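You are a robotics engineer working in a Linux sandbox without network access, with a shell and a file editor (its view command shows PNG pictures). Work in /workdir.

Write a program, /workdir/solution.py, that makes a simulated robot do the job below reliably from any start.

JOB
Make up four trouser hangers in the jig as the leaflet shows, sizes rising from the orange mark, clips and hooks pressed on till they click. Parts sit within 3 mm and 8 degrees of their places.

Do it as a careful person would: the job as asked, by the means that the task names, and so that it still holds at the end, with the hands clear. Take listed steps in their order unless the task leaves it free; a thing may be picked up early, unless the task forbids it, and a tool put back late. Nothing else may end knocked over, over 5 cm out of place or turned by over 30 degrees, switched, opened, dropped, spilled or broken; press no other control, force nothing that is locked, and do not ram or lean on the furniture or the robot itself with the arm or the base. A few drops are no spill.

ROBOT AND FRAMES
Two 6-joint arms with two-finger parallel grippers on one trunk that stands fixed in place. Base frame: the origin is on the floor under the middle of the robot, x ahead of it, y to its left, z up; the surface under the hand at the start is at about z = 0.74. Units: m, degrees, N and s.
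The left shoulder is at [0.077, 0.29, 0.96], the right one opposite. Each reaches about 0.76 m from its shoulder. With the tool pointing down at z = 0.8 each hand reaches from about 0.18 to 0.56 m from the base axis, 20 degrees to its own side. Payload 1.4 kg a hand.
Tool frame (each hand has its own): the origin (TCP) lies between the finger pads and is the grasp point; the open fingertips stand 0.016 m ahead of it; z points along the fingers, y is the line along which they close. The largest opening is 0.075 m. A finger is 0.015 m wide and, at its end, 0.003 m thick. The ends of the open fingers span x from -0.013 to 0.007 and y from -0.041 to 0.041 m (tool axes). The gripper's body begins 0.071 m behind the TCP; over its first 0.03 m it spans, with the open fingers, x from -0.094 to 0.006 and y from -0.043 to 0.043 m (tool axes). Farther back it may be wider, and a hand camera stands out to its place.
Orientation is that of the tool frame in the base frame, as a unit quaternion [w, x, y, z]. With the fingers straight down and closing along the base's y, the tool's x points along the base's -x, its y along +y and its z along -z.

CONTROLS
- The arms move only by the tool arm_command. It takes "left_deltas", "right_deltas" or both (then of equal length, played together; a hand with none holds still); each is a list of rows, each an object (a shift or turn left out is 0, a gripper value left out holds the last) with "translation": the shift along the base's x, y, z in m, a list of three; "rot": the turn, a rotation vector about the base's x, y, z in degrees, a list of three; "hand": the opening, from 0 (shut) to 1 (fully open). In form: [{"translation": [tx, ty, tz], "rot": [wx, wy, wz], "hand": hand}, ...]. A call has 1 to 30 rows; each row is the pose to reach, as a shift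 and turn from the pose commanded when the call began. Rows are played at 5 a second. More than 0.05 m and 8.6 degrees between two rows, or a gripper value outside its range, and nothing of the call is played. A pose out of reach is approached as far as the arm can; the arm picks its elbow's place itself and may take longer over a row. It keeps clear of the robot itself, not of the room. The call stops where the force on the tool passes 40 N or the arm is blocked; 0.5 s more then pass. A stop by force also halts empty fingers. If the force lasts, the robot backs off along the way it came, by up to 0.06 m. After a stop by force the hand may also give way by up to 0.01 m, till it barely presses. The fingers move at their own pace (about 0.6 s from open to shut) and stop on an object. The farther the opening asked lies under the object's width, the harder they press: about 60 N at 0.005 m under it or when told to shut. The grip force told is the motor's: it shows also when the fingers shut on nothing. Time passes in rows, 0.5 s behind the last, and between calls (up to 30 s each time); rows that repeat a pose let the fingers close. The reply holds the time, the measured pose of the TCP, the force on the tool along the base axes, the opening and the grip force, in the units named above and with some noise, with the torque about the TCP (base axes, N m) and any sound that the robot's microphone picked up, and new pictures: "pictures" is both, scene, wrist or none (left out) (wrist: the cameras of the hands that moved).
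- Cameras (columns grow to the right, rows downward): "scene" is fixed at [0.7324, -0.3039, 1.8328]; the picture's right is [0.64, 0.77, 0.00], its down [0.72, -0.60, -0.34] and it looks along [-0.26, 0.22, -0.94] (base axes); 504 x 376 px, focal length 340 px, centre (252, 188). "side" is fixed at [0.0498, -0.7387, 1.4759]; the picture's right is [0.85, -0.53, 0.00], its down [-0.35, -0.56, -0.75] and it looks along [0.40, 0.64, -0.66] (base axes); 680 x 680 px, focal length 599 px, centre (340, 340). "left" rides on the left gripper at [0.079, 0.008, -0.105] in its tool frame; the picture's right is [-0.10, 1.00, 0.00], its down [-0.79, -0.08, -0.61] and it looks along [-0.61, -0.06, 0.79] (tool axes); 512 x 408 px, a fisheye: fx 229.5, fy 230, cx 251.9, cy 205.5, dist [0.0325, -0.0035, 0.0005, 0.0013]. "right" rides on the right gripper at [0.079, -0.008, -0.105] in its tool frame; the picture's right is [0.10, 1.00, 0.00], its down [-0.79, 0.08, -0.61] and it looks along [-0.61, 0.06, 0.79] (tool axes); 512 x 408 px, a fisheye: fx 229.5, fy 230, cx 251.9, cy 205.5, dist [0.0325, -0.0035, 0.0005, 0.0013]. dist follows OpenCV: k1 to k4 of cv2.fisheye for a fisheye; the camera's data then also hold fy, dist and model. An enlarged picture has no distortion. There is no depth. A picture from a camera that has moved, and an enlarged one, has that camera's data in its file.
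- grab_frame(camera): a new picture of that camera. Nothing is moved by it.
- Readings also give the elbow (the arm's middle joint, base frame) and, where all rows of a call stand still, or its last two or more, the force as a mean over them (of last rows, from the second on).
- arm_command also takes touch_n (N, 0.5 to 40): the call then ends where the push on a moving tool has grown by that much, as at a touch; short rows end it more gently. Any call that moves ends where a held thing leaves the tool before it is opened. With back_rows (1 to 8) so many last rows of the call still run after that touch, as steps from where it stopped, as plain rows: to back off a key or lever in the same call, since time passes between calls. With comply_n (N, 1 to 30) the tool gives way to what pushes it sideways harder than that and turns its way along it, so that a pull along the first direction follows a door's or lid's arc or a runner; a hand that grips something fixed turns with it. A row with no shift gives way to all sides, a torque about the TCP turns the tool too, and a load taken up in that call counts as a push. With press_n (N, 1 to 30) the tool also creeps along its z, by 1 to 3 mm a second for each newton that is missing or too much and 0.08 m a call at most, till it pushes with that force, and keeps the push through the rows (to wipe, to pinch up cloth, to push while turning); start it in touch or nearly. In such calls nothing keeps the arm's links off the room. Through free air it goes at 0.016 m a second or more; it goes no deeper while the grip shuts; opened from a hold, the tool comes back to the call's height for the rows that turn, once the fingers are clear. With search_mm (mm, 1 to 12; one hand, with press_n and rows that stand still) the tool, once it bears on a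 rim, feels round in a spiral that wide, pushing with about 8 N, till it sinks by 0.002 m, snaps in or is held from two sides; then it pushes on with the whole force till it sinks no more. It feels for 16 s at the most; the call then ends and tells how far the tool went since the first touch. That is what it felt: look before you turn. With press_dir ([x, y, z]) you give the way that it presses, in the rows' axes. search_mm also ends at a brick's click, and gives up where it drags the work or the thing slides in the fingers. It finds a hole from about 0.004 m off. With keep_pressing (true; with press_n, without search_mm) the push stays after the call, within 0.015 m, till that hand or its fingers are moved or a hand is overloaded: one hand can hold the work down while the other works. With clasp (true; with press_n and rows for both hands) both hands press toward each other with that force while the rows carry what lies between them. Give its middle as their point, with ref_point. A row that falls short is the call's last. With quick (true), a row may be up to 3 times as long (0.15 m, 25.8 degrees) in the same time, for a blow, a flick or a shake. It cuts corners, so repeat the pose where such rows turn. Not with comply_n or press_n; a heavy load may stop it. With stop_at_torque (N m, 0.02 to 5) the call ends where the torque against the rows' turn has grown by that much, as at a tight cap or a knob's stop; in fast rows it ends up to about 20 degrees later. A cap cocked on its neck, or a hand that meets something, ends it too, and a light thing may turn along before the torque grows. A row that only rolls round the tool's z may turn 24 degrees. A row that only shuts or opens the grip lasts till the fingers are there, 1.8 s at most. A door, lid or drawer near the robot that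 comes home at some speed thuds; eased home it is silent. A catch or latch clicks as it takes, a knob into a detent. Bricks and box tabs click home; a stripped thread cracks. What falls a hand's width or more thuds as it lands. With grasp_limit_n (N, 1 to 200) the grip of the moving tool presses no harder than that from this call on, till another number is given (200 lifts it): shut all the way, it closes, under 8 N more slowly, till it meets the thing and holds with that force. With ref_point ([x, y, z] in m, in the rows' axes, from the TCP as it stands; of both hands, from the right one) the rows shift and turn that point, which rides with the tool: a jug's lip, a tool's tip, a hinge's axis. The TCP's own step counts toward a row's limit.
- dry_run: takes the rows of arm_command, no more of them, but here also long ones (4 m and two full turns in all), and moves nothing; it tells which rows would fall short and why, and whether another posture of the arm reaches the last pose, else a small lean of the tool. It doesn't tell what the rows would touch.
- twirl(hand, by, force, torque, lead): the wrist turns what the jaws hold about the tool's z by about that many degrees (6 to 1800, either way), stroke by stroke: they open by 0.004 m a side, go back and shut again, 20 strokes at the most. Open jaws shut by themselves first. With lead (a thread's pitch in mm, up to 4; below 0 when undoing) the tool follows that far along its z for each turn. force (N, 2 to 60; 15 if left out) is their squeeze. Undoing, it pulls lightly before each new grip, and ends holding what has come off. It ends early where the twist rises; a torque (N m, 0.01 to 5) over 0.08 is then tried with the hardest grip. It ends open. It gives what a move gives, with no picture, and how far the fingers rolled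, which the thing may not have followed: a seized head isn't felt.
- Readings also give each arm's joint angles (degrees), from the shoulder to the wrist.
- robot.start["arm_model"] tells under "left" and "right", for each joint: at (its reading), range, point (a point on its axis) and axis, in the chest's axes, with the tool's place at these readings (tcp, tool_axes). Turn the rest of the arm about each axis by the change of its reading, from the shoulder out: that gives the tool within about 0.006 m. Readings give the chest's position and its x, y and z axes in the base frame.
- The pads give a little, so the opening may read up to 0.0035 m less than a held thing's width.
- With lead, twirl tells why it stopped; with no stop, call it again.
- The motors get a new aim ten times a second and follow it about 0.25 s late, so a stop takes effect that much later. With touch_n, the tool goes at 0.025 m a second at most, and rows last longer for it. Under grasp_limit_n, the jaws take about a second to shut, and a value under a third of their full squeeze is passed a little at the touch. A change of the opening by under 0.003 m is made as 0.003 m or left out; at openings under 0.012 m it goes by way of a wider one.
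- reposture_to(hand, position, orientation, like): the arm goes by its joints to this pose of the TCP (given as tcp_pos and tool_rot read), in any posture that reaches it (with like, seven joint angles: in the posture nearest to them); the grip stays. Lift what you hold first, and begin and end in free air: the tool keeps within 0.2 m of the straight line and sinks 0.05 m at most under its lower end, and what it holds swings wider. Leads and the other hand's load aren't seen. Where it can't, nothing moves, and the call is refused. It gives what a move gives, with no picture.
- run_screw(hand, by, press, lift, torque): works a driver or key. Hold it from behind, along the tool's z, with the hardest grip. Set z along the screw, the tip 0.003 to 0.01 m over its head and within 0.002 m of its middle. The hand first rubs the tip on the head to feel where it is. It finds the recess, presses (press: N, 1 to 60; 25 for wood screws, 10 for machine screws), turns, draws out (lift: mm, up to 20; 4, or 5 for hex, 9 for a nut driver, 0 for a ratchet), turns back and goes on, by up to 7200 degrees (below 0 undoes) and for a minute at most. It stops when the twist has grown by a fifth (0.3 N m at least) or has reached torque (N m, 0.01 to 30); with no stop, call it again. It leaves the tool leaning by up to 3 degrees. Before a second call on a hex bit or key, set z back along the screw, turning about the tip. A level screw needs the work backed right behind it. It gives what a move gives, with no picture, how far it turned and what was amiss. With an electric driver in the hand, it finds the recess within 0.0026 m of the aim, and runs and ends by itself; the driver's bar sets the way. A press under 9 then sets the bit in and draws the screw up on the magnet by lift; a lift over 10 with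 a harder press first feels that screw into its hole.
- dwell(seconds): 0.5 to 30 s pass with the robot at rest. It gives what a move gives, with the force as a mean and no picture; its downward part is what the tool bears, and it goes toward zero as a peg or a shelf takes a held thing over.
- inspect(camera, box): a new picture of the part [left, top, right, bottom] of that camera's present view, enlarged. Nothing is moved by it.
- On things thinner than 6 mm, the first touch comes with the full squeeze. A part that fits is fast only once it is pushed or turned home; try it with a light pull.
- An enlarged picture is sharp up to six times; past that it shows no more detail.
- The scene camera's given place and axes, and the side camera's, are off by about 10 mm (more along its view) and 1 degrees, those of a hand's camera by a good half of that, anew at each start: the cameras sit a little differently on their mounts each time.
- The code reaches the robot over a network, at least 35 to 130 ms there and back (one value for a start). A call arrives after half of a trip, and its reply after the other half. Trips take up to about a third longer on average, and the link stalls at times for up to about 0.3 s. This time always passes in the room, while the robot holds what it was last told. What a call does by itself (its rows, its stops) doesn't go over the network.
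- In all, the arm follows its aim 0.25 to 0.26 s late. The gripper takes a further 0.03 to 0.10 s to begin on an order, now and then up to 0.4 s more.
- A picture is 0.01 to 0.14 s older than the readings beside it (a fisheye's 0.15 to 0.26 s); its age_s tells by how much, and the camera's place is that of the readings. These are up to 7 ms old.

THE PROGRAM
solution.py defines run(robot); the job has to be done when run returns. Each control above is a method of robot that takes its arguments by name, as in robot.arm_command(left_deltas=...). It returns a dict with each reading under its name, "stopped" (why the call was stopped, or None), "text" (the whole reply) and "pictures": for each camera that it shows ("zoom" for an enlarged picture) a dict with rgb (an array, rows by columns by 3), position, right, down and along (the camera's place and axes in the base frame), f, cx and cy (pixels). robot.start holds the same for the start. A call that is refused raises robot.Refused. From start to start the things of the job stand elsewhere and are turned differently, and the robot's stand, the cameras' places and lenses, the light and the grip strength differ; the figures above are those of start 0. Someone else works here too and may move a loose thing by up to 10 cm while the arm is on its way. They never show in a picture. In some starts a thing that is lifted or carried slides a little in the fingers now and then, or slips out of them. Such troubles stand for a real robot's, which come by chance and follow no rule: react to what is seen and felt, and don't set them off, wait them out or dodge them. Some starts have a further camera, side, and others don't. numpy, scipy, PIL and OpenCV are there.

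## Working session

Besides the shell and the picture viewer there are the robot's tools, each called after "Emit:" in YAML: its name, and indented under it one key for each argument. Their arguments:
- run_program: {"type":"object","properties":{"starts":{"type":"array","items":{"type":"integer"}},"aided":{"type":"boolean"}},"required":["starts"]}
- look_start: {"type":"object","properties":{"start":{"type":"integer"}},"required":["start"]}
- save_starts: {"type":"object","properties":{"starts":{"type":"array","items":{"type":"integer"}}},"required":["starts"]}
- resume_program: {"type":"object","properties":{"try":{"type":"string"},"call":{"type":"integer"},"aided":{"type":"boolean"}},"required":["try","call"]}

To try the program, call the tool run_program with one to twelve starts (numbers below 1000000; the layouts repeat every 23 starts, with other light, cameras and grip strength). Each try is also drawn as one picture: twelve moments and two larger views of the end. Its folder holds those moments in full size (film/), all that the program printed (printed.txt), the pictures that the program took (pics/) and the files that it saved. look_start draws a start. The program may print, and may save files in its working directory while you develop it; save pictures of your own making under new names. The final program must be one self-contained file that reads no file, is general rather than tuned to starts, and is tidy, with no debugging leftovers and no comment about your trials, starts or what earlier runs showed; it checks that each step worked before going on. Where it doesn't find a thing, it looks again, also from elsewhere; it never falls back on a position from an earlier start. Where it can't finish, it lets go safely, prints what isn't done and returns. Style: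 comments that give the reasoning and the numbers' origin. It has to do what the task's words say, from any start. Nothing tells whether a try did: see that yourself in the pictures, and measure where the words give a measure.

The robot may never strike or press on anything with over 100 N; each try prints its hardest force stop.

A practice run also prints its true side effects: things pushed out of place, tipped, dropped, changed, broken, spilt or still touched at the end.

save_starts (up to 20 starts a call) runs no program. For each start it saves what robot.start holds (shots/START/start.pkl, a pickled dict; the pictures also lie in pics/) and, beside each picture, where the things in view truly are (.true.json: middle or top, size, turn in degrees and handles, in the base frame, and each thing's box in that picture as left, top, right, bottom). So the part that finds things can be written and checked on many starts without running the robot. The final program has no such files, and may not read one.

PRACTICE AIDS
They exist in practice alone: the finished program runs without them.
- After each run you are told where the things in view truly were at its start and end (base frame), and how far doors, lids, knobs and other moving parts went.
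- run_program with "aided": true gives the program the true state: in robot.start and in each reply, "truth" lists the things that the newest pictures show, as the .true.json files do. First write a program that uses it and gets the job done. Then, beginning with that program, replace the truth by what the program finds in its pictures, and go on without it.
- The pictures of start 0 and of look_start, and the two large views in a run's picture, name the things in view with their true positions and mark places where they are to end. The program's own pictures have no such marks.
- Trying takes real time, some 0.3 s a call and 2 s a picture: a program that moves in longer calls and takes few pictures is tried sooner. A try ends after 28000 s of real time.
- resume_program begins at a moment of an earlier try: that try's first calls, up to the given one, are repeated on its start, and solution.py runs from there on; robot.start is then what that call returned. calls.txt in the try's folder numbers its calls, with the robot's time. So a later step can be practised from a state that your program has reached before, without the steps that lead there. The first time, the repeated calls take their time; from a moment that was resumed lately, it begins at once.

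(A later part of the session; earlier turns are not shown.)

```bash
cd /workdir && sed -n 1450,1850p solution.py
```

```text
        return self.cost < other.cost


def grips_in_air(arm, kind):
    """Grasps from all sides, for a hand that only holds a part while the other takes it anew."""
    for hold in kind.holds:
        for y, _, _ in closings(hold, np.eye(4))[::6 if hold.round else 1]:
            for lean in range(0, 360, 30) if hold.cost < 2 else ():
                z = rot(y * lean * DEG) @ unit(np.cross(y, X if abs(y[0]) < 0.9 else Y))
                grip = pose(np.c_[np.cross(y, z), y, z], hold.centre) @ pose(None, -PINCH)
                if own_room(kind, grip, hold.width + 0.005) > 0:
                    yield Grasp(arm, hold, None, grip, None, hold.cost)


def free_spots(space, arms, radius):
    """The 40 spots beside the jig that best offer so much room within these arms' reach, and their costs."""
    spots = apply(space.jig, [(x, y, 0) for x in np.arange(-0.16, 0.13, 0.02) for y in np.arange(-0.36, 0.39, 0.02)
                              if x < -0.145 or abs(y) > 0.16])
    spots = spots[spots[:, 0] > 0.27]
    reach = sum(np.maximum(norm((spots - BASE[arm.side])[:, :2], axis=1) - 0.46, 0) for arm in arms)
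    costs = 8 * reach + 100 * np.maximum(radius - space.tree.query(spots + 0.03 * UP)[0], 0)
    keep = np.argsort(costs)[:40]
    return spots[keep], costs[keep]


class Route:
    """Plans the grasps that take a part to `goal`: directly, from hand to hand, or by laying it down."""

    def __init__(self, arms, part, goal, space, failed, dice):
        kind, self.start = part.kind, part.centre()
        self.arms, self.kind, self.space, self.places = arms, kind, space, goal @ kind.twins
        self.failed, self.dice = failed, dice
        self.finals = {arm: self.last_grasps(arm, goal) for arm in arms}

    def last_grasps(self, arm, goal):
        """Grasps with which an arm can fit the part: a varied choice or, at the end of its reach, all there are."""
        for each in (4, None):
            found = grasps(arm, self.kind, goal, self.space, fitting=True, each=each)
            found = best((g for g in found if may_push(arm, g.T, self.kind.entry.push + 5)), 30)
            if len(found) > 7:
                break
        return found

    def surcharge(self, grasp):
        """A grasp costs more for each one like it that has failed."""
        return 2 * sum(f.arm is grasp.arm and f.hold is grasp.hold and norm(f.grip - grasp.grip) < 0.6
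                       for f in self.failed)

    def ranked(self, found):
        found = [Grasp(g.arm, g.hold, g.T, g.grip, g.opening, g.cost + self.surcharge(g)) for g in found]
        return sorted(found, key=lambda g: g.cost)

    def directly(self, held, slack=0.0):
        end = held.hold.fitting and setting(self.kind, held, self.places, self.space, slack)
        return Step(end.cost, 'fit', end) if end else Step()

    def by_hand(self, held, again=False, slack=0.0, limit=np.inf):
        other, = (arm for arm in self.arms if arm is not held.arm)
        if self.kind in MARKERS or not self.finals[held.arm if again else other]:
            return Step()
        wanted = self.ranked(self.finals[other])
        if again:
            wanted = sorted(grips_in_air(other, self.kind), key=lambda g: g.cost + 3 * self.dice.random())
        steps, dice = [Step()], self.dice if len(self.failed) > 1 else None
        for taker in itertools.islice(passes(self.kind, held, wanted, slack), 40 if again else 10):
            if 2.5 * (1 + again) + taker.cost > min(limit, min(steps).cost) or len(steps) > 3:
                break
            rest = self.by_hand(taker).cost if again else 0
            if rest < np.inf:
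                place, cost = station(self.kind, held, taker, self.space, self.start, dice)
                cost += 2 + taker.cost + 8 * max(screened(self.kind, held, taker) - 0.1, 0) + rest
                steps += [Step(cost, 'pass', taker, place)] * (place is not None)
        return min(steps)

    def resting_places(self):
        """Poses in which the part could be let go on a free spot of the board, and their costs."""
        spots, spot_costs = free_spots(self.space, self.arms, 0.06)
        places, costs = [], []
        for R, cost in self.kind.releases:
            for yaw in range(0, 360, 20):
                T = pose(rz(yaw * DEG) @ R) @ pose(None, -self.kind.centre)
                lift = 0.0005 - apply(T, self.kind.shape.corners)[:, 2].min()
                places += [shifted(T, spot + lift * UP) for spot in spots]
                costs += list(spot_costs + cost)
        return np.array(places), np.array(costs)

    def layings(self, held):
        """Ways to lay a held part down on a free spot, the easiest first."""
        places, costs = self.resting_places
        arm, opening, space = held.arm, held.hold.width + 0.012, self.space
        costs = costs + awkwardness(arm, places @ held.grip) + self.dice.random(len(costs))
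        places, costs = places[np.isfinite(costs)], costs[np.isfinite(costs)]
        # Where the hand itself would touch the board first, the part has to fall the last few millimetres.
        heights = places[:, 2] @ np.c_[hand_points(held.grip, opening), np.ones(len(HAND))].T - HAND_ROOM
        falls = np.maximum(BOARD_TOP + 0.0002 - heights.min(1), 0.001)
        costs = costs + 300 * falls
        for k in [k for k in np.argsort(costs) if falls[k] < 0.016][:3000]:
            tool, points = shifted(places[k] @ held.grip, falls[k] * UP), apply(places[k], self.kind.coarse)
            if (distances(space.tree, points, 0.01).min() > 0.007
                    and np.allclose(ground(space.jig, points), BOARD_TOP) and space.room(tool, opening) > 0
                    and berth(arm.side, arm.posture(tool), opening) > 0.012 and space.arm_room(arm, tool) > 0.005):
                yield Step(8 + costs[k], 'lay', Grasp(arm, held.hold, tool, held.grip, opening, 0), places[k])

    def by_table(self, held):
        """Lay the part down so that, if possible, the next grasp leads to the goal."""
        steps = [Step()]
        for step in itertools.islice(self.layings(held), 8):
            onward = self.first_grasp(come_to_rest(self.kind, step.place, self.space.jig), may_lay=False).cost
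            steps.append(Step(step.cost + min(onward, 20), 'lay', step.grasp, step.place))
            if onward < 1.5 * len(steps):
                break
        return min(steps)

    def next_step(self, held):
        """The part is in the hand, a little off what was planned: allow for that."""
        step = self.directly(held, 0.0015)
        step.cost += self.surcharge(held)
        for again, worth in ((False, 5), (True, 9)):
            if step.cost > worth:
                step = min(step, self.by_hand(held, again, 0.002, step.cost))
        return step if step.cost < 14 else min(step, self.by_table(held))

    def turning_picks(self, T):
        """A marker is turned by taking it with one lean and laying it with another: the best grasp for each lean."""
        found = self.ranked(g for arm in self.arms for g in grasps(arm, self.kind, T, self.space, each=None))
        return list({(g.arm, *np.round(10 * g.grip[2, :3])): g for g in reversed(found)}.values())

    def first_grasp(self, T, may_lay=True, must_lay=False):
        """How to take up the part from the pose T."""
        def at_goal(grips):
            return awkwardness(arm, self.places[:, None] @ grips, entry=kind.entry).min(0)

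        kind, space, steps = self.kind, self.space, [Step()]
        for arm in self.arms if not must_lay else ():
            found = grasps(arm, kind, T, space, fitting=True, each=None, onward=at_goal)
            for grasp in self.ranked(best(found, 40)):
                if grasp.cost < min(steps).cost:
                    steps.append(Step(grasp.cost + self.directly(grasp).cost, 'fit', grasp))
        if min(steps).cost < 3.5:
            return min(steps)
        each = 4 if kind in MARKERS else 2
        picks = self.ranked(g for arm in self.arms for g in best(grasps(arm, kind, T, space, each=each), 25))
        # Its height is what one picture tells worst, so it may offer the fingertips 2 mm more than it seems to.
        for lying in (T, shifted(T, 0.002 * UP)) if may_lay else ():
            picks = picks or self.ranked(best(last_resorts(self.arms, kind, lying, space, self.dice), 10))
        for again in (False, True) if not must_lay else ():
            for grasp in picks[:8] if again else picks:
                left = min(steps).cost - grasp.cost
                if left > (7 if again else 3):
                    steps.append(Step(grasp.cost + self.by_hand(grasp, again, limit=left).cost, 'pass', grasp))
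        if may_lay and min(steps).cost == np.inf:
            picks = picks[:12] + (self.turning_picks(T) if kind in MARKERS and T[2, 2] < 0.7 else [])
            steps += [Step(grasp.cost + next(self.layings(grasp), Step()).cost, 'lay', grasp) for grasp in picks]
        return min(steps)


def come_to_rest(kind, T, jig):
    """Where a part will be after it is let go at T, just above the board."""
    part = Part(kind, T)
    if kind in MARKERS:
        tilt = math.acos(min(T[2, 2], 1)) - 90 * DEG * (T[2, 2] < 0.7)
        part.T = turned(T, rot(unit(np.cross(T[:3, 2], UP)) * tilt), part.centre())
    part.let_rest(jig)
    return part.T


for each in BARS, CLIPS, HOOKS:
    each.releases = [(rot(np.cross(R[:, 2], UP) * tilt * DEG) @ R, cost + abs(tilt) / 10) for tilt in (0, -15, 15)
                     for R, cost in [(ON_FACE, 0), (ON_BACK, 0)] + [(ON_SIDE, 1), (ON_SIDE.T, 1)] * (each is CLIPS)]
# A marker (11 mm radius, middle 8 mm up) that is let go within 54 degrees of an end rocks on to it, else on its side.
for each in MARKERS:
    each.releases = [(ry(tilt * DEG) @ rz(spin * DEG), cost)
                     for tilt, cost in ((0, 0), (15, 0.3), (30, 0.8), (40, 2), (90, 5), (105, 5.3), (115, 6))
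                     for spin in range(0, 360 if tilt else 1, 30)]

# ---------------------------------------------------------------- moving about and looking
class Cell:
    """The two arms, the fixture and the parts as far as they are known."""

    def __init__(self, robot):
        self.link = Link(robot)
        self.arms = [Arm(self.link, side) for side in ('left', 'right')]
        self.parts, self.jig, self.dice = [], None, np.random.default_rng(0)
        self.fixed_camera = self.scene = self.floor = None

    def other(self, arm):
        return self.arms[arm is self.arms[0]]

    def space(self, but=None):
        return Space(self.jig, [p for p in self.parts if all(p is not arm.load for arm in self.arms)], but)

    def screens(self, arm, but=None):
        """What may hide things from an arm's camera, besides its own hand."""
        other = self.other(arm)
        return [Thing(JIG, self.jig), *other.hand_things(other.tool()), *(p for p in self.parts if p is not but)]

    def outline(self, arm, q):
        """Points on an arm's hand and its load in the posture q."""
        T = arm.true_pose(q)
        points = hand_points(T, arm.get('finger_gap'))[::4]
        return np.vstack([points, apply(T @ inv(arm.held.grip), arm.load.kind.coarse[::3])]) if arm.load else points

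    def ways(self, arm, start, goal):
        """Paths to try: the tool goes straight, then in ever higher arches, then by random detours."""
        share = np.linspace(0, 1, int(np.abs(goal - start).max() / (5 * DEG)) + 8)[:, None]
        plain = start + share * (goal - start)
        a, b = fk(arm.side, start)[:3, 3], fk(arm.side, goal)[:3, 3]
        # At an elbow of 50 degrees 25 mm of reach are left, which is enough whatever the arm's errors.
        low = np.r_[LOW[:2], min(start[2], goal[2], 50 * DEG), LOW[3:]]
        for height in (0, 0.025, 0.05, 0.09, 0.15):
            path = plain.copy()
            for q, aim in zip(path, a + share * (b - a) + height * np.minimum(1, 6 * share * (1 - share)) * UP):
                for _ in range(3):
                    at = fk(arm.side, q)[:3, 3]
                    J = jacobian(arm.side, q, at)[:, :3]
                    change = np.linalg.solve(J.T @ J + 0.004 * np.eye(3), J.T @ (aim - at))
                    q[:3] = np.clip(q[:3] + change, low[:3], HIGH[:3])
            yield path
        for size in np.linspace(5, 50, 200) * DEG:
            detour = np.sin(share * math.pi * [1, 2]) @ (self.dice.normal(size=(2, 6)) * [[size], [size / 3]])
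            yield np.clip(plain + detour, low, HIGH)

    def travel(self, arm, goal, opening=None, ask=True):
        """Take an arm to the posture `goal` on a path that touches nothing. With `ask` the other arm may make way."""
        other, space, start = self.other(arm), self.space(), arm.reading()[0]
        balls, hand = link_centres(other.side, other.reading()[0]), cKDTree(self.outline(other, other.reading()[0]))

        def room(q):
            points, own = self.outline(arm, q), link_centres(arm.side, q)
            from_things = min(space.gaps(points).min(), space.gaps(own[8:], 0.08).min() - 0.04)
            from_other = min(distances(hand, points, 0.06).min(), cdist(balls, points).min() - 0.05,
                             cdist(own, hand.data).min() - 0.05, cdist(balls, own).min() - 0.09)
            return np.array([from_things, from_other, berth(arm.side, q, arm.get('finger_gap'))])

        ends = [(np.minimum(room(q), 1) - 0.002, fk(arm.side, q)[:3, 3]) for q in (start, goal)]

        def clear(q):
            # 18 mm from things, 40 mm from the other arm and 15 mm from the berth, but less near an end that is closer.
            at = fk(arm.side, q)[:3, 3]
            needs = [[0.018, 0.04, 0.015]] + [gap + 0.15 * norm(at - end) for gap, end in ends]
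            return (room(q) > np.min(needs, 0)).all()

        may_ask = ask and not other.load
        ways = [] if may_ask and ends[1][0][1] < 0.05 else self.ways(arm, start, goal)
        for path in itertools.islice(ways, 5 if may_ask else None):
            if all(clear(q) for q in itertools.chain(path[3::4], path, (path[1:] + path[:-1]) / 2)):
                arm.follow(path[1:], opening=opening)
                if np.abs(arm.reading()[0] - goal).max() > 5 * DEG:
                    raise Trouble(f'the {arm.side} arm fell short')
                return
        if not may_ask:
            raise Trouble('there is no free path')
        self.stand_by(other, 20 if abs(other.reading()[0][0] - parked(other.side, 20)[0]) > 4 * DEG else 70)
        self.travel(arm, goal, opening, ask=False)

    def stand_by(self, arm, heading=20):
        goal = parked(arm.side, heading)
        if np.abs(arm.reading()[0] - goal).max() > 4 * DEG:
            self.travel(arm, goal, ask=False)

    def viewpoints(self, arm, target, near, far):
        """Reachable tool poses with the target in the hand camera's view, above the fingers, and the rays' slants."""
        angles = self.dice.uniform([-180, -55, -40], [180, 20, 40], (1500, 3))
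        tools = np.tile(np.eye(4), (len(angles), 1, 1))
        tools[:, :3, :3] = Rotation.from_euler('ZYX', angles, degrees=True).as_matrix() @ DOWN
        rays = tools[:, :3, :3] @ ry(-14 * DEG) @ Z
        eyes = target - rays * self.dice.uniform(near, far, (len(rays), 1))
        tools[:, :3, 3] = eyes - tools[:, :3, :3] @ arm.mount()[:3, 3]
        good = (arm.ease(tools) > 6) & (tools[:, 2, 3] > BOARD_TOP + 0.06) & (tools[:, 0, 3] > 0.2)
        return tools[good], np.arccos(-rays[good, 2])

    def measure_mount(self, arm):
        """Where the hand camera sits, from the fingers that it sees at three openings."""
        cov = arm.errors_cov[:6, :6]
        for opening in (0.07, 0.008, 0.03):
            arm.grip(opening, rows=3)
            tips = [(0, s * (opening / 2 + 0.008), 0.016) for s in (-1, 1)]
            view = arm.look(apply(arm.tool(), [*tips, (0, 0, -0.03)]), 0.012)
            view.T, view.cov, view.screens = arm.mount(), cov + spread(0.3, 0.05), []
            fingers = Shape([np.array(p) + [0, s * opening * 500, 0] for s in (-1, 1) for p in finger_pieces(s)[:2]])
            quality = Fit(view).observe(view, Thing(fingers, np.eye(4)), most=500)
            arm.errors[:6], cov = pose_error(view.T, arm.nominal_mount), view.cov
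        arm.errors_cov[:6, :6] = cov

    def sight_jig(self, arm, first=False, surprise=40):
        """Learn the arm's errors from its present view of the jig, unless it is too great a surprise (chi squared)."""
        fixture, H = Thing(JIG, self.jig), arm.slope(arm.camera, arm.errors)
        doubt = H @ arm.errors_cov @ H.T + spread(1.2, 0.3)
        view = arm.look(apply(self.jig, JIG_CORNERS), 0.05 if first else 0.015, 2 * doubt)
        view.screens += self.screens(arm)[1:]
        if first:
            # Centimetres may be missing as yet: the orange strip gives a better beginning.
            view.T = self.jig @ inv(spot_jig(view)[0]) @ view.T
            fixture.cov = spread((6, 6, 10), (3, 3, 2))
            Fit(fixture).observe(view, fixture, need=0.2, most=500)
            view.T, view.cov, fixture.T = self.jig @ inv(fixture.T) @ view.T, spread(4, 1), self.jig
        quality = Fit(view).observe(view, fixture, most=600)
        off = pose_error(view.T, arm.camera())
        if quality < 0.38 or off @ np.linalg.solve(doubt + view.cov, off) > surprise:
            return None
        arm.learn(arm.camera, view.T, view.cov + spread(0.45, 0.1))
        return view

    def calibrate(self, arm):
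        """Look at the jig from postures that tell most about the arm's errors."""
        def worth(T):
            q = arm.posture(T)
            H = arm.slope(lambda errors: arm.true_pose(q, errors) @ arm.mount(errors), arm.errors)
            return np.linalg.slogdet(H @ arm.errors_cov @ H.T + spread(0.5, 0.12))[1]

        floors = []
        for _ in range(12):
            tools, slants = self.viewpoints(arm, self.jig[:3, 3], 0.25 if floors else 0.33, 0.38)
            # The first look is from steeply above, and well within reach as the map is still rough.
            tools = tools[slants < 47 * DEG] if floors else tools[np.argsort(slants + (arm.ease(tools) < 10))[:20]]
            space = self.space()
            tools = (T for T in tools if T[2, 3] > BOARD_TOP + 0.11 and roomy(space, arm, T))
            tools = list(itertools.islice(tools, 15))
            self.travel(arm, arm.posture(max(tools, key=worth) if floors else tools[0]))
            view = self.sight_jig(arm, first=not floors)
            if view:
                floors.append(self.floor_colour(view))
                self.anchor(self.arms[:self.arms.index(arm) + 1])
            if len(floors) == 6:
                balance = self.floor / np.median(floors, 0)
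                arm.balance = balance / balance[1]
                return self.stand_by(arm)
        raise Trouble('a hand camera does not find the jig')

    def anchor(self, arms):
        """The scene camera's places are off by a centimetre or more, the hands' readings by millimetres only.

        So the map is moved to where these arms find it. That tells where their reach truly ends.
        """
        off = np.mean([arm.drift() for arm in arms], 0) * [1, 1, 0]
        self.jig, self.scene = shifted(self.jig, -off), shifted(self.scene, -off)
        for part in self.parts:
            part.T = shifted(part.T, -off)
        for arm in arms:
            arm.errors[16:19] -= off

    def get_ready(self):
        for arm in self.arms:
            self.measure_mount(arm)
        self.survey()
        for arm in self.arms:
            self.calibrate(arm)
        self.take_stock()

    def floor_colour(self, view):
        grid = np.linspace(-0.07, 0.07, 9)
        colours = view.sample(view.rgb, view.project(apply(self.jig, box(grid, grid, (0.004,))))) + 1
        return np.median(colours / colours[:, 1:2], 0)

    def scene_pictures(self):
        """The fixed camera's whole view and enlarged tiles of the table, each about 0.36 m wide."""
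        camera = self.fixed_camera
        whole = self.link.call('grab_frame', camera=camera)['pictures'][camera]
        view = View(whole, camera_pose(whole))
        centre = (spot_jig(view)[0] if self.jig is None else self.jig)[:3, 3]
        pixels = view.project(centre + box(np.arange(-0.27, 0.24, 0.01), np.arange(-0.51, 0.52, 0.01), (0,)))
        pixels = pixels[view.inside(pixels, 0)]
        size = (0.36 * view.f / norm(view.T[:3, 3] - centre) * np.array([1, 0.75])).astype(int)
        first = pixels.min(0).astype(int)
        corners = np.minimum(first + np.unique(((pixels - first) // size).astype(int), axis=0) * size, view.size - size)
        tiles = np.c_[corners, corners + size].tolist()
        return [whole] + [self.link.call('inspect', camera=camera, box=tile)['pictures']['zoom'] for tile in tiles]

    def overview(self, pictures, jig, half, pixel):
        return from_above([View(p, self.scene) for p in pictures], jig @ pose(None, (-0.02, 0, 0)), half, pixel)

    def clear_view(self, eye):
        """Park each arm where it hides least of the table from a camera. As a rule that is far to its own side."""
        rays = np.array(box((0.3, 0.45, 0.6), np.linspace(-0.4, 0.4, 17), (BOARD_TOP,))) - eye
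        rays /= norm(rays, axis=1)[:, None]
        for arm in self.arms:
            postures = [parked(arm.side, heading) for heading in (70, 20, -25)]
            gaps = [norm(np.cross(rays[:, None], link_centres(arm.side, q) - eye), axis=2).min(1) for q in postures]
            arm.follow([postures[np.argmin((np.array(gaps) < 0.06).sum(1))]])

    def find_fixture(self, camera):
        """Find the jig and its board with a fixed camera. Tells how well they fit, and gives the pictures."""
        self.clear_view(self.link.lenses[camera]['position'])
        self.fixed_camera, self.jig = camera, None
        pictures = self.scene_pictures()
        self.scene = camera_pose(pictures[0])
        rough = spot_jig(View(pictures[0], self.scene))[0]
        ray = 0.015 * np.r_[rough[:3, 3] - self.scene[:3, 3], 0, 0, 0]
        fixture = Thing(JIG, rough, spread((3, 4, 1), 1.3) + np.outer(ray, ray))
        top = self.overview(pictures, rough, (0.22, 0.47), 0.001)
        for cov in (fixture.cov, spread(1, 0.2)):
            fixture.cov = cov
            quality = Fit(fixture).observe(top, fixture, need=0.2, most=700)
        # The fixture is level: whatever tilt it shows is the camera's.
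        self.jig = levelled(pose(fixture.T[:3, :3], rough[:3, 3]), BOARD_TOP)
        self.scene = self.jig @ inv(fixture.T) @ self.scene
        return quality, pictures

    def survey(self):
        """Find the fixture and the parts with the scene camera or, where that gets no view, with the side camera."""
```

```bash
cd /workdir && sed -n 1850,2240p solution.py
```

```text
        """Find the fixture and the parts with the scene camera or, where that gets no view, with the side camera."""
        quality, pictures = self.find_fixture('scene')
        if quality < 0.25 and 'side' in self.link.lenses:
            quality, pictures = self.find_fixture('side')
        for arm in self.arms:
            self.stand_by(arm, 70)
        top = self.overview(pictures, self.jig, (0.26, 0.52), 0.0008)
        top.balance = table_balance(top, self.jig)
        self.floor = self.floor_colour(top) * top.balance
        found = find_parts(top, self.jig, KINDS, top.covered)
        self.parts = [p for kind in KINDS for p in [p for p in found if p.kind is kind][:kind.count]]

    def look_down(self, target, radius):
        """A hand camera's picture of a round patch, from as straight above as an arm gets, and that arm."""
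        space, options = self.space(), []
        for arm in self.arms:
            near = max(0.19, 2.2 * radius)
            tools, slants = self.viewpoints(arm, target, near, near + 0.1)
            costs = (4 * slants ** 2 + 0.25 * np.abs(arm.posture(tools) - arm.reading()[0]).max(1)
                     + 4 * norm(tools[:, :3, 3] - target, axis=1))
            for k in np.argsort(costs):
                if roomy(space, arm, tools[k]) and in_sight((tools[k] @ arm.mount())[:3, 3], target):
                    options.append((costs[k], arm, tools[k]))
                    break
        if not options:
            raise Trouble('no hand camera gets a view of a place')
        _, arm, T = min(options, key=lambda o: o[0])
        other = self.other(arm)
        sight, q = np.linspace(target, apply(T, arm.mount()[:3, 3]), 8), other.reading()[0]
        if cdist(sight, np.vstack([self.outline(other, q), link_centres(other.side, q)])).min() < radius + 0.03:
            self.stand_by(other)
        self.travel(arm, arm.posture(T), 0.06)
        return arm.look(target + np.array(lathe([(radius, 0)], 8)), 0.005), arm

    def look_across(self, arm, points):
        """Bring the other hand's camera to where it sees some points from the side, across an arm's line of sight."""
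        other, space, q, target = self.other(arm), self.space(), arm.reading()[0], points.mean(0)
        tools, slants = self.viewpoints(other, target, 0.2, 0.36)
        eyes = (tools @ other.mount())[:, :3, 3]
        far = norm(eyes - target, axis=1)
        across = norm(np.cross(eyes - target, unit(arm.camera()[:3, 3] - target)), axis=1) / far
        screens, hand = [*self.screens(other), Thing(PLATE, np.eye(4))], cKDTree(self.outline(arm, q))
        for k in np.argsort(far / across ** 2 + 0.5 * (slants - 60 * DEG) ** 2)[:150]:
            posture = other.posture(tools[k])
            if (across[k] > 0.6 and distances(hand, self.outline(other, posture), 0.08).min() > 0.07
                    and arms_apart(arm, q, other, posture) > 0.05 and roomy(space, other, tools[k])
                    and not hidden_by(screens, eyes[k], points).any()):
                with contextlib.suppress(Trouble):
                    self.travel(other, posture, 0.06)
                    return True
                break
        return False

    def finds_in(self, view, centre, radius, kinds, most):
        """Loose parts that a hand camera's picture may show round a point."""
        top = from_above([view], pose(None, (*centre[:2], BOARD_TOP)), (radius + 0.01,) * 2, 0.0008)
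        coarse = top.ground[::4, ::4]
        # The jig's walls are left out, as they are dark and as wide as a clip.
        top.balance, top.screens = view.balance, [*view.screens, Thing(WALLS, self.jig)]
        hidden = top.hidden(coarse.reshape(-1, 3)).reshape(coarse.shape[:2]).astype(np.uint8)
        allowed = top.covered & (cv2.resize(cv2.dilate(hidden, None), top.covered.shape[::-1]) == 0)
        return find_parts(top, self.jig, kinds, allowed & ~off_table(self.jig, top.ground), most)

    def is_known(self, part, but=None):
        return any(p.kind is part.kind and p is not but and norm(p.centre() - part.centre()) < 0.012
                   and overlap(part, p) > 0.5 for p in self.parts)

    def examine(self, part):
        """Look at a loose part from close by and settle how it lies. Tells whether it is there."""
        kind, centre = part.kind, part.centre()
        radius = norm(kind.coarse - kind.centre, axis=1).max() + 0.025
        view, arm = self.look_down(centre, radius)
        if kind is BARS and norm(centre - self.jig[:3, 3]) < 0.12:
            # What counts here is its place in the jig, which the same picture shows.
            view.cov = spread(2, 0.4)
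            Fit(view).observe(view, Thing(JIG, self.jig), most=600)
        finds = self.finds_in(view, centre, radius, [kind], 4)
        tries = [Part(kind, part.T)] + [p for p in finds if norm(p.centre() - centre) < 0.03]
        if kind is CLIPS:
            # From above, the two ends of a standing clip cannot be told apart.
            tries += [Part(kind, p.flipped()) for p in tries if abs(p.T[2, 2]) < 0.8]
        if kind is HOOKS:
            tries += [Part(kind, p.T @ pose(rz(math.pi))) for p in tries if p.T[2, 2] > 0.9]
        if kind in MARKERS:
            tries = [Part(kind, p.T if p.T[:3, 2] @ part.T[:3, 2] > 0 else p.flipped()) for p in tries]
        view.screens += self.screens(arm, part)
        poses, space = [p.T for p in tries], self.space(part)

        def tried(T, wider=1):
            each = Part(kind, T)
            each.doubt(wider * np.array([2, 2, 1.5]), wider * np.array((2, 2, 1) if kind is BARS else 4))
            walled_in = WALLS.holds(apply(inv(self.jig) @ each.match(view).T, kind.coarse)).mean() > 0.3
            floats = space.support(apply(each.T, kind.coarse)).min() > 0.008
            each.score *= not (walled_in or floats or self.is_known(each, part))
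            return each

        tries = [tried(T) for T in poses]
        winner = max(tries, key=lambda p: p.score + 0.03 * (p is tries[0]))
        if kind is BARS and winner.score < 0.75:
            raised = [tried(tried(T, 2).T) for T in propped(winner.T, view.T[:3, 3])]
            winner = max(winner, *raised, key=lambda p: p.score + 0.03 * (p is winner))
        if winner.score < 0.45:
            # It may lean on something, with one end up to 2 cm higher than the other.
            tilts = self.dice.normal(size=(8, 3)) * [1, 1, 0.3] * min(0.007 / (radius - 0.025), 0.3)
            poses = [shifted(turned(T, rot(tilt), apply(T, kind.centre)), 0.005 * UP) for T in poses for tilt in tilts]
            leaning = [tried(tried(T, 2).T) for T in poses]
            winner = max(winner, *leaning, key=lambda p: p.score + 0.07 * (p is winner))
        # A part does not hover: if it seems to, by a little, the camera is lower than was thought.
        points = apply(winner.T, kind.coarse)
        hover = (points[:, 2] - ground(self.jig, points)).min()
        winner.T = shifted(winner.T, -hover * (0 < hover < 0.005) * UP)
        part.adopt(winner, view)
        part.hidden = view.hidden(points[::5] + 0.003 * UP).mean()
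        return part.score > 0.38

    def lacking(self):
        return [kind for kind in KINDS if sum(p.kind is kind for p in self.parts) < kind.count]

    def admit(self, part, least):
        """Take a find into the map, if it stands a close look. The more of it is hidden, the better it must fit."""
        if part.kind in self.lacking() and not self.is_known(part):
            with contextlib.suppress(Trouble):
                if self.examine(part) and part.score > least + 0.3 * part.hidden:
                    self.parts.append(part)

    def search(self, near=None, faint=()):
        """Go over the table with the hand cameras until no part is missing, beginning at a point or along the edges."""
        spots, faint = apply(self.jig, box((-0.17, 0.15, -0.02), np.linspace(-0.4, 0.425, 6), (0,))), list(faint)
        if near is not None:
            spots = sorted([np.r_[near[:2], BOARD_TOP], *spots], key=lambda spot: norm(spot - near))
        for spot in spots:
            if not self.lacking():
                return
            radius = 0.17 if BARS in self.lacking() else 0.135
            with contextlib.suppress(Trouble):
                for part in self.finds_in(self.look_down(spot, radius)[0], spot, radius, self.lacking(), 10):
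                    if part.score > 0.33:
                        self.admit(part, part.kind.sure)
                    if not self.is_known(part):
                        faint.append(part)
        # What fits less well gets its turn only when nothing better has shown up anywhere.
        for part in sorted(faint, key=lambda p: (p.kind not in self.lacking(), -p.score))[:12]:
            self.admit(part, 0.38)

    def take_stock(self):
        """Have a close look at what the scene camera left in doubt, and search for what it did not show."""
        doubtful = [p for p in self.parts if p.score < p.kind.sure]
        for part in doubtful:
            if not self.examine(part) or part.score < part.kind.sure:
                self.parts.remove(part)
        self.search(faint=[p for p in doubtful if p not in self.parts and p.score > 0.38])


def propped(T, eye):
    """Poses of a bar that look much like T from `eye`: upright or not, each end on the jig's floor or higher."""
    ends, heights = apply(T, [(0, -0.12, 0.009), (0, 0.12, 0.009)]), BOARD_TOP + np.array([0.013, 0.037, 0.061])
    for (a, b), *zs, roll in itertools.product((ends, ends[::-1]), heights[::2], heights, range(0, 360, 90)):
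        c, d = (end + (z - end[2]) * (eye - end) / (eye - end)[2] for end, z in zip((a, b), zs))
        turn = rot(np.cross(unit(b - a), unit(d - c))) @ rot(unit(b - a) * roll * DEG)
        # It does not stay on its neck.
        if turn[2] @ T[:3, 2] > -0.5:
            yield shifted(turned(T, turn, a), c - a)


def roomy(space, arm, T):
    return (space.gaps(hand_points(T, 0.06)[::4], 0.04).min() > 0.03 and space.arm_room(arm, T) > 0.02
            and berth(arm.side, arm.posture(T), 0.06) > 0.03)


def parked(side, heading):
    """A posture with the hand drawn in above the table, swung outward by `heading` degrees."""
    return np.array([heading if side == 'left' else -heading, 15, 85, 75, 0, 0]) * DEG

# ---------------------------------------------------------------- handling the parts
class Lost(Trouble):
    """A part is not where it was thought to be."""

    def __init__(self, part, how):
        super().__init__(f'a {part.kind.name} {how}')
        self.part = part


def refit(view, part):
    """Fit a part within its doubt or, if clearly better, within three times as much. Tells whether it is seen."""
    near, far = (Part(part.kind, part.T, part.cov * wider).match(view) for wider in (1, 9))
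    winner = far if far.score > max(near.score + 0.05, 0.42) else near
    if part.kind is CLIPS:
        # An earlier look may have taken its jaws for its tabs.
        other = Part(CLIPS, winner.flipped())
        other.doubt(3, 4)
        winner = other if other.match(view).score > max(winner.score + 0.1, 0.47) else winner
    part.score = winner.score
    if part.score > 0.3:
        part.adopt(winner, view)
    return part.score > 0.3


def pointing_at(point, yaws, leans):
    return np.concatenate([pose(rz(yaw * DEG) @ DOWN, point) @ leans for yaw in yaws])


class Handler(Cell):
    def __init__(self, robot):
        super().__init__(robot)
        self.failed = []

    def way_out(self, arm, T, opening, length=0.045):
        """The shift by which an open hand at T gets clear with the most room; it also comes in that way."""
        space, back, options = self.space(), -T[:3, 2], [(1, 0.02 * UP)]
        level = unit(back * [1, 1, 0] + 0.3 * T[:3, 0] * [1, 1, 0])
        ways = UP + back, UP, back, back - T[:3, 0], 0.2 * UP + level, 0.2 * UP - level
        for cost, way in enumerate(map(unit, ways)):
            end = shifted(T, length * way)
            if arm.ease(end) > 0 and berth(arm.side, arm.posture(end)) > -0.002:
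                room = min(space.room(shifted(T, share * length * way), opening) for share in (0.15, 0.3, 0.5, 0.75, 1))
                free = space.gaps(hand_points(end, opening)).min()
                options.append((0.0001 * cost - min(room, 0.002) - 0.1 * min(free, 0.015), length * way))
        return min(options, key=lambda o: o[0])[1]

    def watch(self, arm, part):
        """Refit a part to a new picture of a hand camera, taking the camera's place as right."""
        view = arm.look(apply(part.T, part.shape.corners), 0.012)
        view.screens += self.screens(arm, part)
        return refit(view, part)

    def carried(self, arm):
        arm.load.T = arm.tool() @ inv(arm.held.grip)
        return arm.load

    def check_grip(self, arm, mm=2.0, degrees=4.0):
        """Is the part still in the fingers, and how does it sit?"""
        part = self.carried(arm)
        part.doubt((mm, 0.5, mm), degrees, arm.tool()[:3, :3], apply(arm.tool(), PINCH))
        if arm.get('finger_gap') < 0.0008:
            arm.load = None
            raise Lost(part, 'has left the fingers')
        if not self.watch(arm, part) or part.score < 0.38:
            self.find_in_fingers(arm, part)
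        if part.score < 0.3:
            self.set_down_unseen(arm)
            raise Lost(part, 'could not be made out in the fingers')
        arm.held.grip = inv(part.T) @ arm.tool()

    def find_in_fingers(self, arm, part):
        """Try every way that a part can have swung about the pinch, rolled between the pads or slid down."""
        pinch, axes = apply(arm.tool(), PINCH), arm.tool()[:3, :3]
        about = [axes[:, 1]] + [part.T[:3, :3] @ arm.held.hold.axis] * arm.held.hold.round
        poses = [turned(part.T, rot(axis * angle * DEG), pinch) for axis in about for angle in range(-120, 121, 12)]
        poses += [shifted(part.T, -down * (UP - axes[2, 1] * axes[:, 1])) for down in (0.005, 0.01, 0.015)]
        view = arm.look(np.vstack([apply(T, part.kind.coarse[::9]) for T in poses]), 0.005)
        view.screens += self.screens(arm, part)
        tries = [Part(part.kind, T) for T in poses]
        for each in tries:
            each.doubt((2.5, 0.7, 2.5), 7, axes, pinch)
            each.match(view)

        def worth(each):
            # Among so many tries some fit other edges by chance, most easily where little of the part would show.
            swing = norm(pose_error(each.T, part.T)[3:]) / DEG
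            return each.score - 0.002 * swing - 0.3 * view.hidden(apply(each.T, part.kind.coarse[::3])).mean()

        winner = max(tries, key=worth)
        if winner.score > 0.38 and worth(winner) > part.score + 0.04:
            part.adopt(winner, view)

    def set_down_unseen(self, arm):
        """Let go of a part, however it hangs, low over the freest spot of the board."""
        space, options = self.space(), []
        for spot, cost in zip(*free_spots(space, [arm], 0.1)):
            tools = pointing_at(spot + 0.03 * UP, range(-90, 91, 30), LEANS[6:14])
            costs = cost + awkwardness(arm, tools) + norm(tools - arm.tool(), axis=(1, 2))
            options += zip(costs, tools)
        for _, T in sorted(options, key=lambda o: o[0]):
            if space.room(T, 0.04) > 0.004 and space.arm_room(arm, T) > 0.005:
                break
        else:
            raise Trouble('there is no free spot to lay a part on')
        self.travel(arm, arm.joints_for(shifted(T, 0.08 * UP)))
        with contextlib.suppress(Trouble):
            arm.line(T, touch_n=8)
        self.let_go(arm, arm.get('finger_gap') + 0.02)

    def close_on(self, part, grasp, T):
        arm = grasp.arm
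        if arm.reach(T):
            arm.settle(T, 0.0011, 2)
        if norm(pose_error(arm.tool(), T)[:3]) > 0.004:
            raise Trouble('the hand did not get to its grasp')
        # A hard squeeze would roll a curved wire over.
        gap = arm.close(13 if grasp.hold.width < 0.005 and grasp.hold.round else 50)
        if gap < 0.0008 and part.troubles > 2 and not self.other(arm).load:
            raise Lost(part, 'is not what it seemed')
        # The pads give by up to 3.5 mm.
        if not max(grasp.hold.width - 0.0045, 0.0008) < gap < grasp.hold.width + 0.003:
            raise Trouble('the fingers did not close on the part as planned')
        arm.load, arm.held = part, grasp

    def pick(self, part, grasp):
        arm, planned = grasp.arm, part.T
        self.failed.append(grasp)
        self.travel(arm, arm.joints_for(shifted(grasp.T, self.way_out(arm, grasp.T, grasp.opening))), grasp.opening)
        part.doubt((1.5, 1.5, 0.8), 0.7 if part.kind is BARS else 1.5)
        # Behind the robot's plate, or white on white at a grazing angle, the view from above has to do.
        unseen = in_sight(arm.camera()[:3, 3], part.centre()) and not self.watch(arm, part)
        if unseen and (part.score < 0.15 or part.troubles < 2):
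            if self.examine(part):
                raise Trouble(f'a {part.kind.name} is hard to see')
            raise Lost(part, 'is not where it was')
        if part.T[:3, 2] @ planned[:3, 2] < 0.95:
            self.failed.pop()
            raise Trouble(f'a {part.kind.name} lies otherwise than was thought')
        moved, stands = part.T @ inv(planned), abs(planned[2, :3] @ grasp.hold.axis) > 0.9
        yaw = 0 if grasp.hold.round and stands else math.atan2(moved[1, 0], moved[0, 0])
        change = pose_error(pose(rz(yaw) @ grasp.T[:3, :3], apply(moved, grasp.T[:3, 3])), grasp.T)
        # At the end of its reach the hand follows the part only as far as it can.
        share = next((share for share in (1, 0.7, 0.35) if arm.ease(nudged(grasp.T, share * change)) > -1), 0)
        self.close_on(part, grasp, nudged(grasp.T, share * change))
        hidden = not in_sight(arm.camera()[:3, 3], part.centre())
        arm.line(shifted(arm.tool(), (0.022 if hidden else 0.035) * UP))
        if hidden:
            # Out from under the plate; forward, as a fall from higher up could bounce over the table's edge.
            self.travel(arm, arm.joints_for(shifted(arm.tool(), 0.06 * X + 0.05 * UP)))
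        self.check_grip(arm, 2, 1.5 if part.kind is BARS else 4)
        self.failed.pop()

    def hand_over(self, giver, step):
        grasp, taker, part = step.grasp, step.grasp.arm, giver.load
        self.failed.append(grasp)
        self.travel(giver, giver.joints_for(step.place @ giver.held.grip))
        self.travel(taker, taker.joints_for(self.carried(giver).T @ backed(grasp.grip, 0.035)), grasp.opening)
        part.doubt(2.5, 2)
        expected = part.centre()
        # The two arms agree within a few millimetres, so a fit that lands farther off has to be a good one.
        if not self.watch(taker, part) or part.score < (0.36 if norm(part.centre() - expected) < 0.007 else 0.5):
            raise Trouble('the part is not seen in the other hand')
        self.close_on(part, grasp, part.T @ grasp.grip)
        giver.load = None
        giver.grip(giver.held.hold.width + 0.012)
        giver.line(backed(giver.tool(), 0.04))
        self.check_grip(taker)
        self.failed.pop()

    def let_go(self, arm, opening):
        self.carried(arm)
        arm.load = None
        arm.grip(opening)
        with contextlib.suppress(Trouble):
            arm.line(shifted(arm.tool(), self.way_out(arm, arm.tool(), opening)))

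    def lay_down(self, arm, step):
        part = arm.load
        self.travel(arm, arm.joints_for(shifted(step.grasp.T, 0.035 * UP)))
        arm.reach(step.grasp.T)
        self.let_go(arm, step.grasp.opening)
        part.T = come_to_rest(part.kind, part.T, self.jig)

    def recover(self, trouble):
        """After a step has gone wrong: free the empty hands, see what the others hold, and find what is lost."""
        lost = [trouble.part] if isinstance(trouble, Lost) else []
        for arm in self.arms:
            if arm.load:
                try:
                    self.check_grip(arm)
                except Lost as loss:
                    lost.append(loss.part)
        for arm in self.arms:
            if not arm.load:
                self.back_off(arm)
        for part in lost:
            self.parts.remove(part)
            self.search(part.centre())

    def back_off(self, arm):
        """Take an empty hand out from among things."""
        other = self.other(arm)
        opening = arm.get('finger_gap') + 0.01 * (arm.get('grip_force') > 5)
        arm.grip(opening)
        if other.load and norm(arm.tool()[:3, 3] - other.tool()[:3, 3]) < 0.15:
            arm.line(backed(arm.tool(), 0.035 if arm.ease(backed(arm.tool(), 0.035)) > 0 else 0))
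        elif self.space().gaps(hand_points(arm.tool(), opening)).min() < 0.008:
            arm.line(shifted(arm.tool(), self.way_out(arm, arm.tool(), opening)))


# ---------------------------------------------------------------- the job
class Entry:
    """How a kind of part goes into its seat.

    At `mouth` mm above the seat it would strike a rim if it were off, and at `drop` mm the hand stops lowering it.
    `doubt` is how far off the aim may be and `catch` how much the fit forgives: across and along the bar (mm),
    and about the upright (degrees). It may go in turned by `askew` degrees about the jig's axes.
    The hand that brings it has to be able to `push` with so many newtons, and aims anew after so many `tries`.
```

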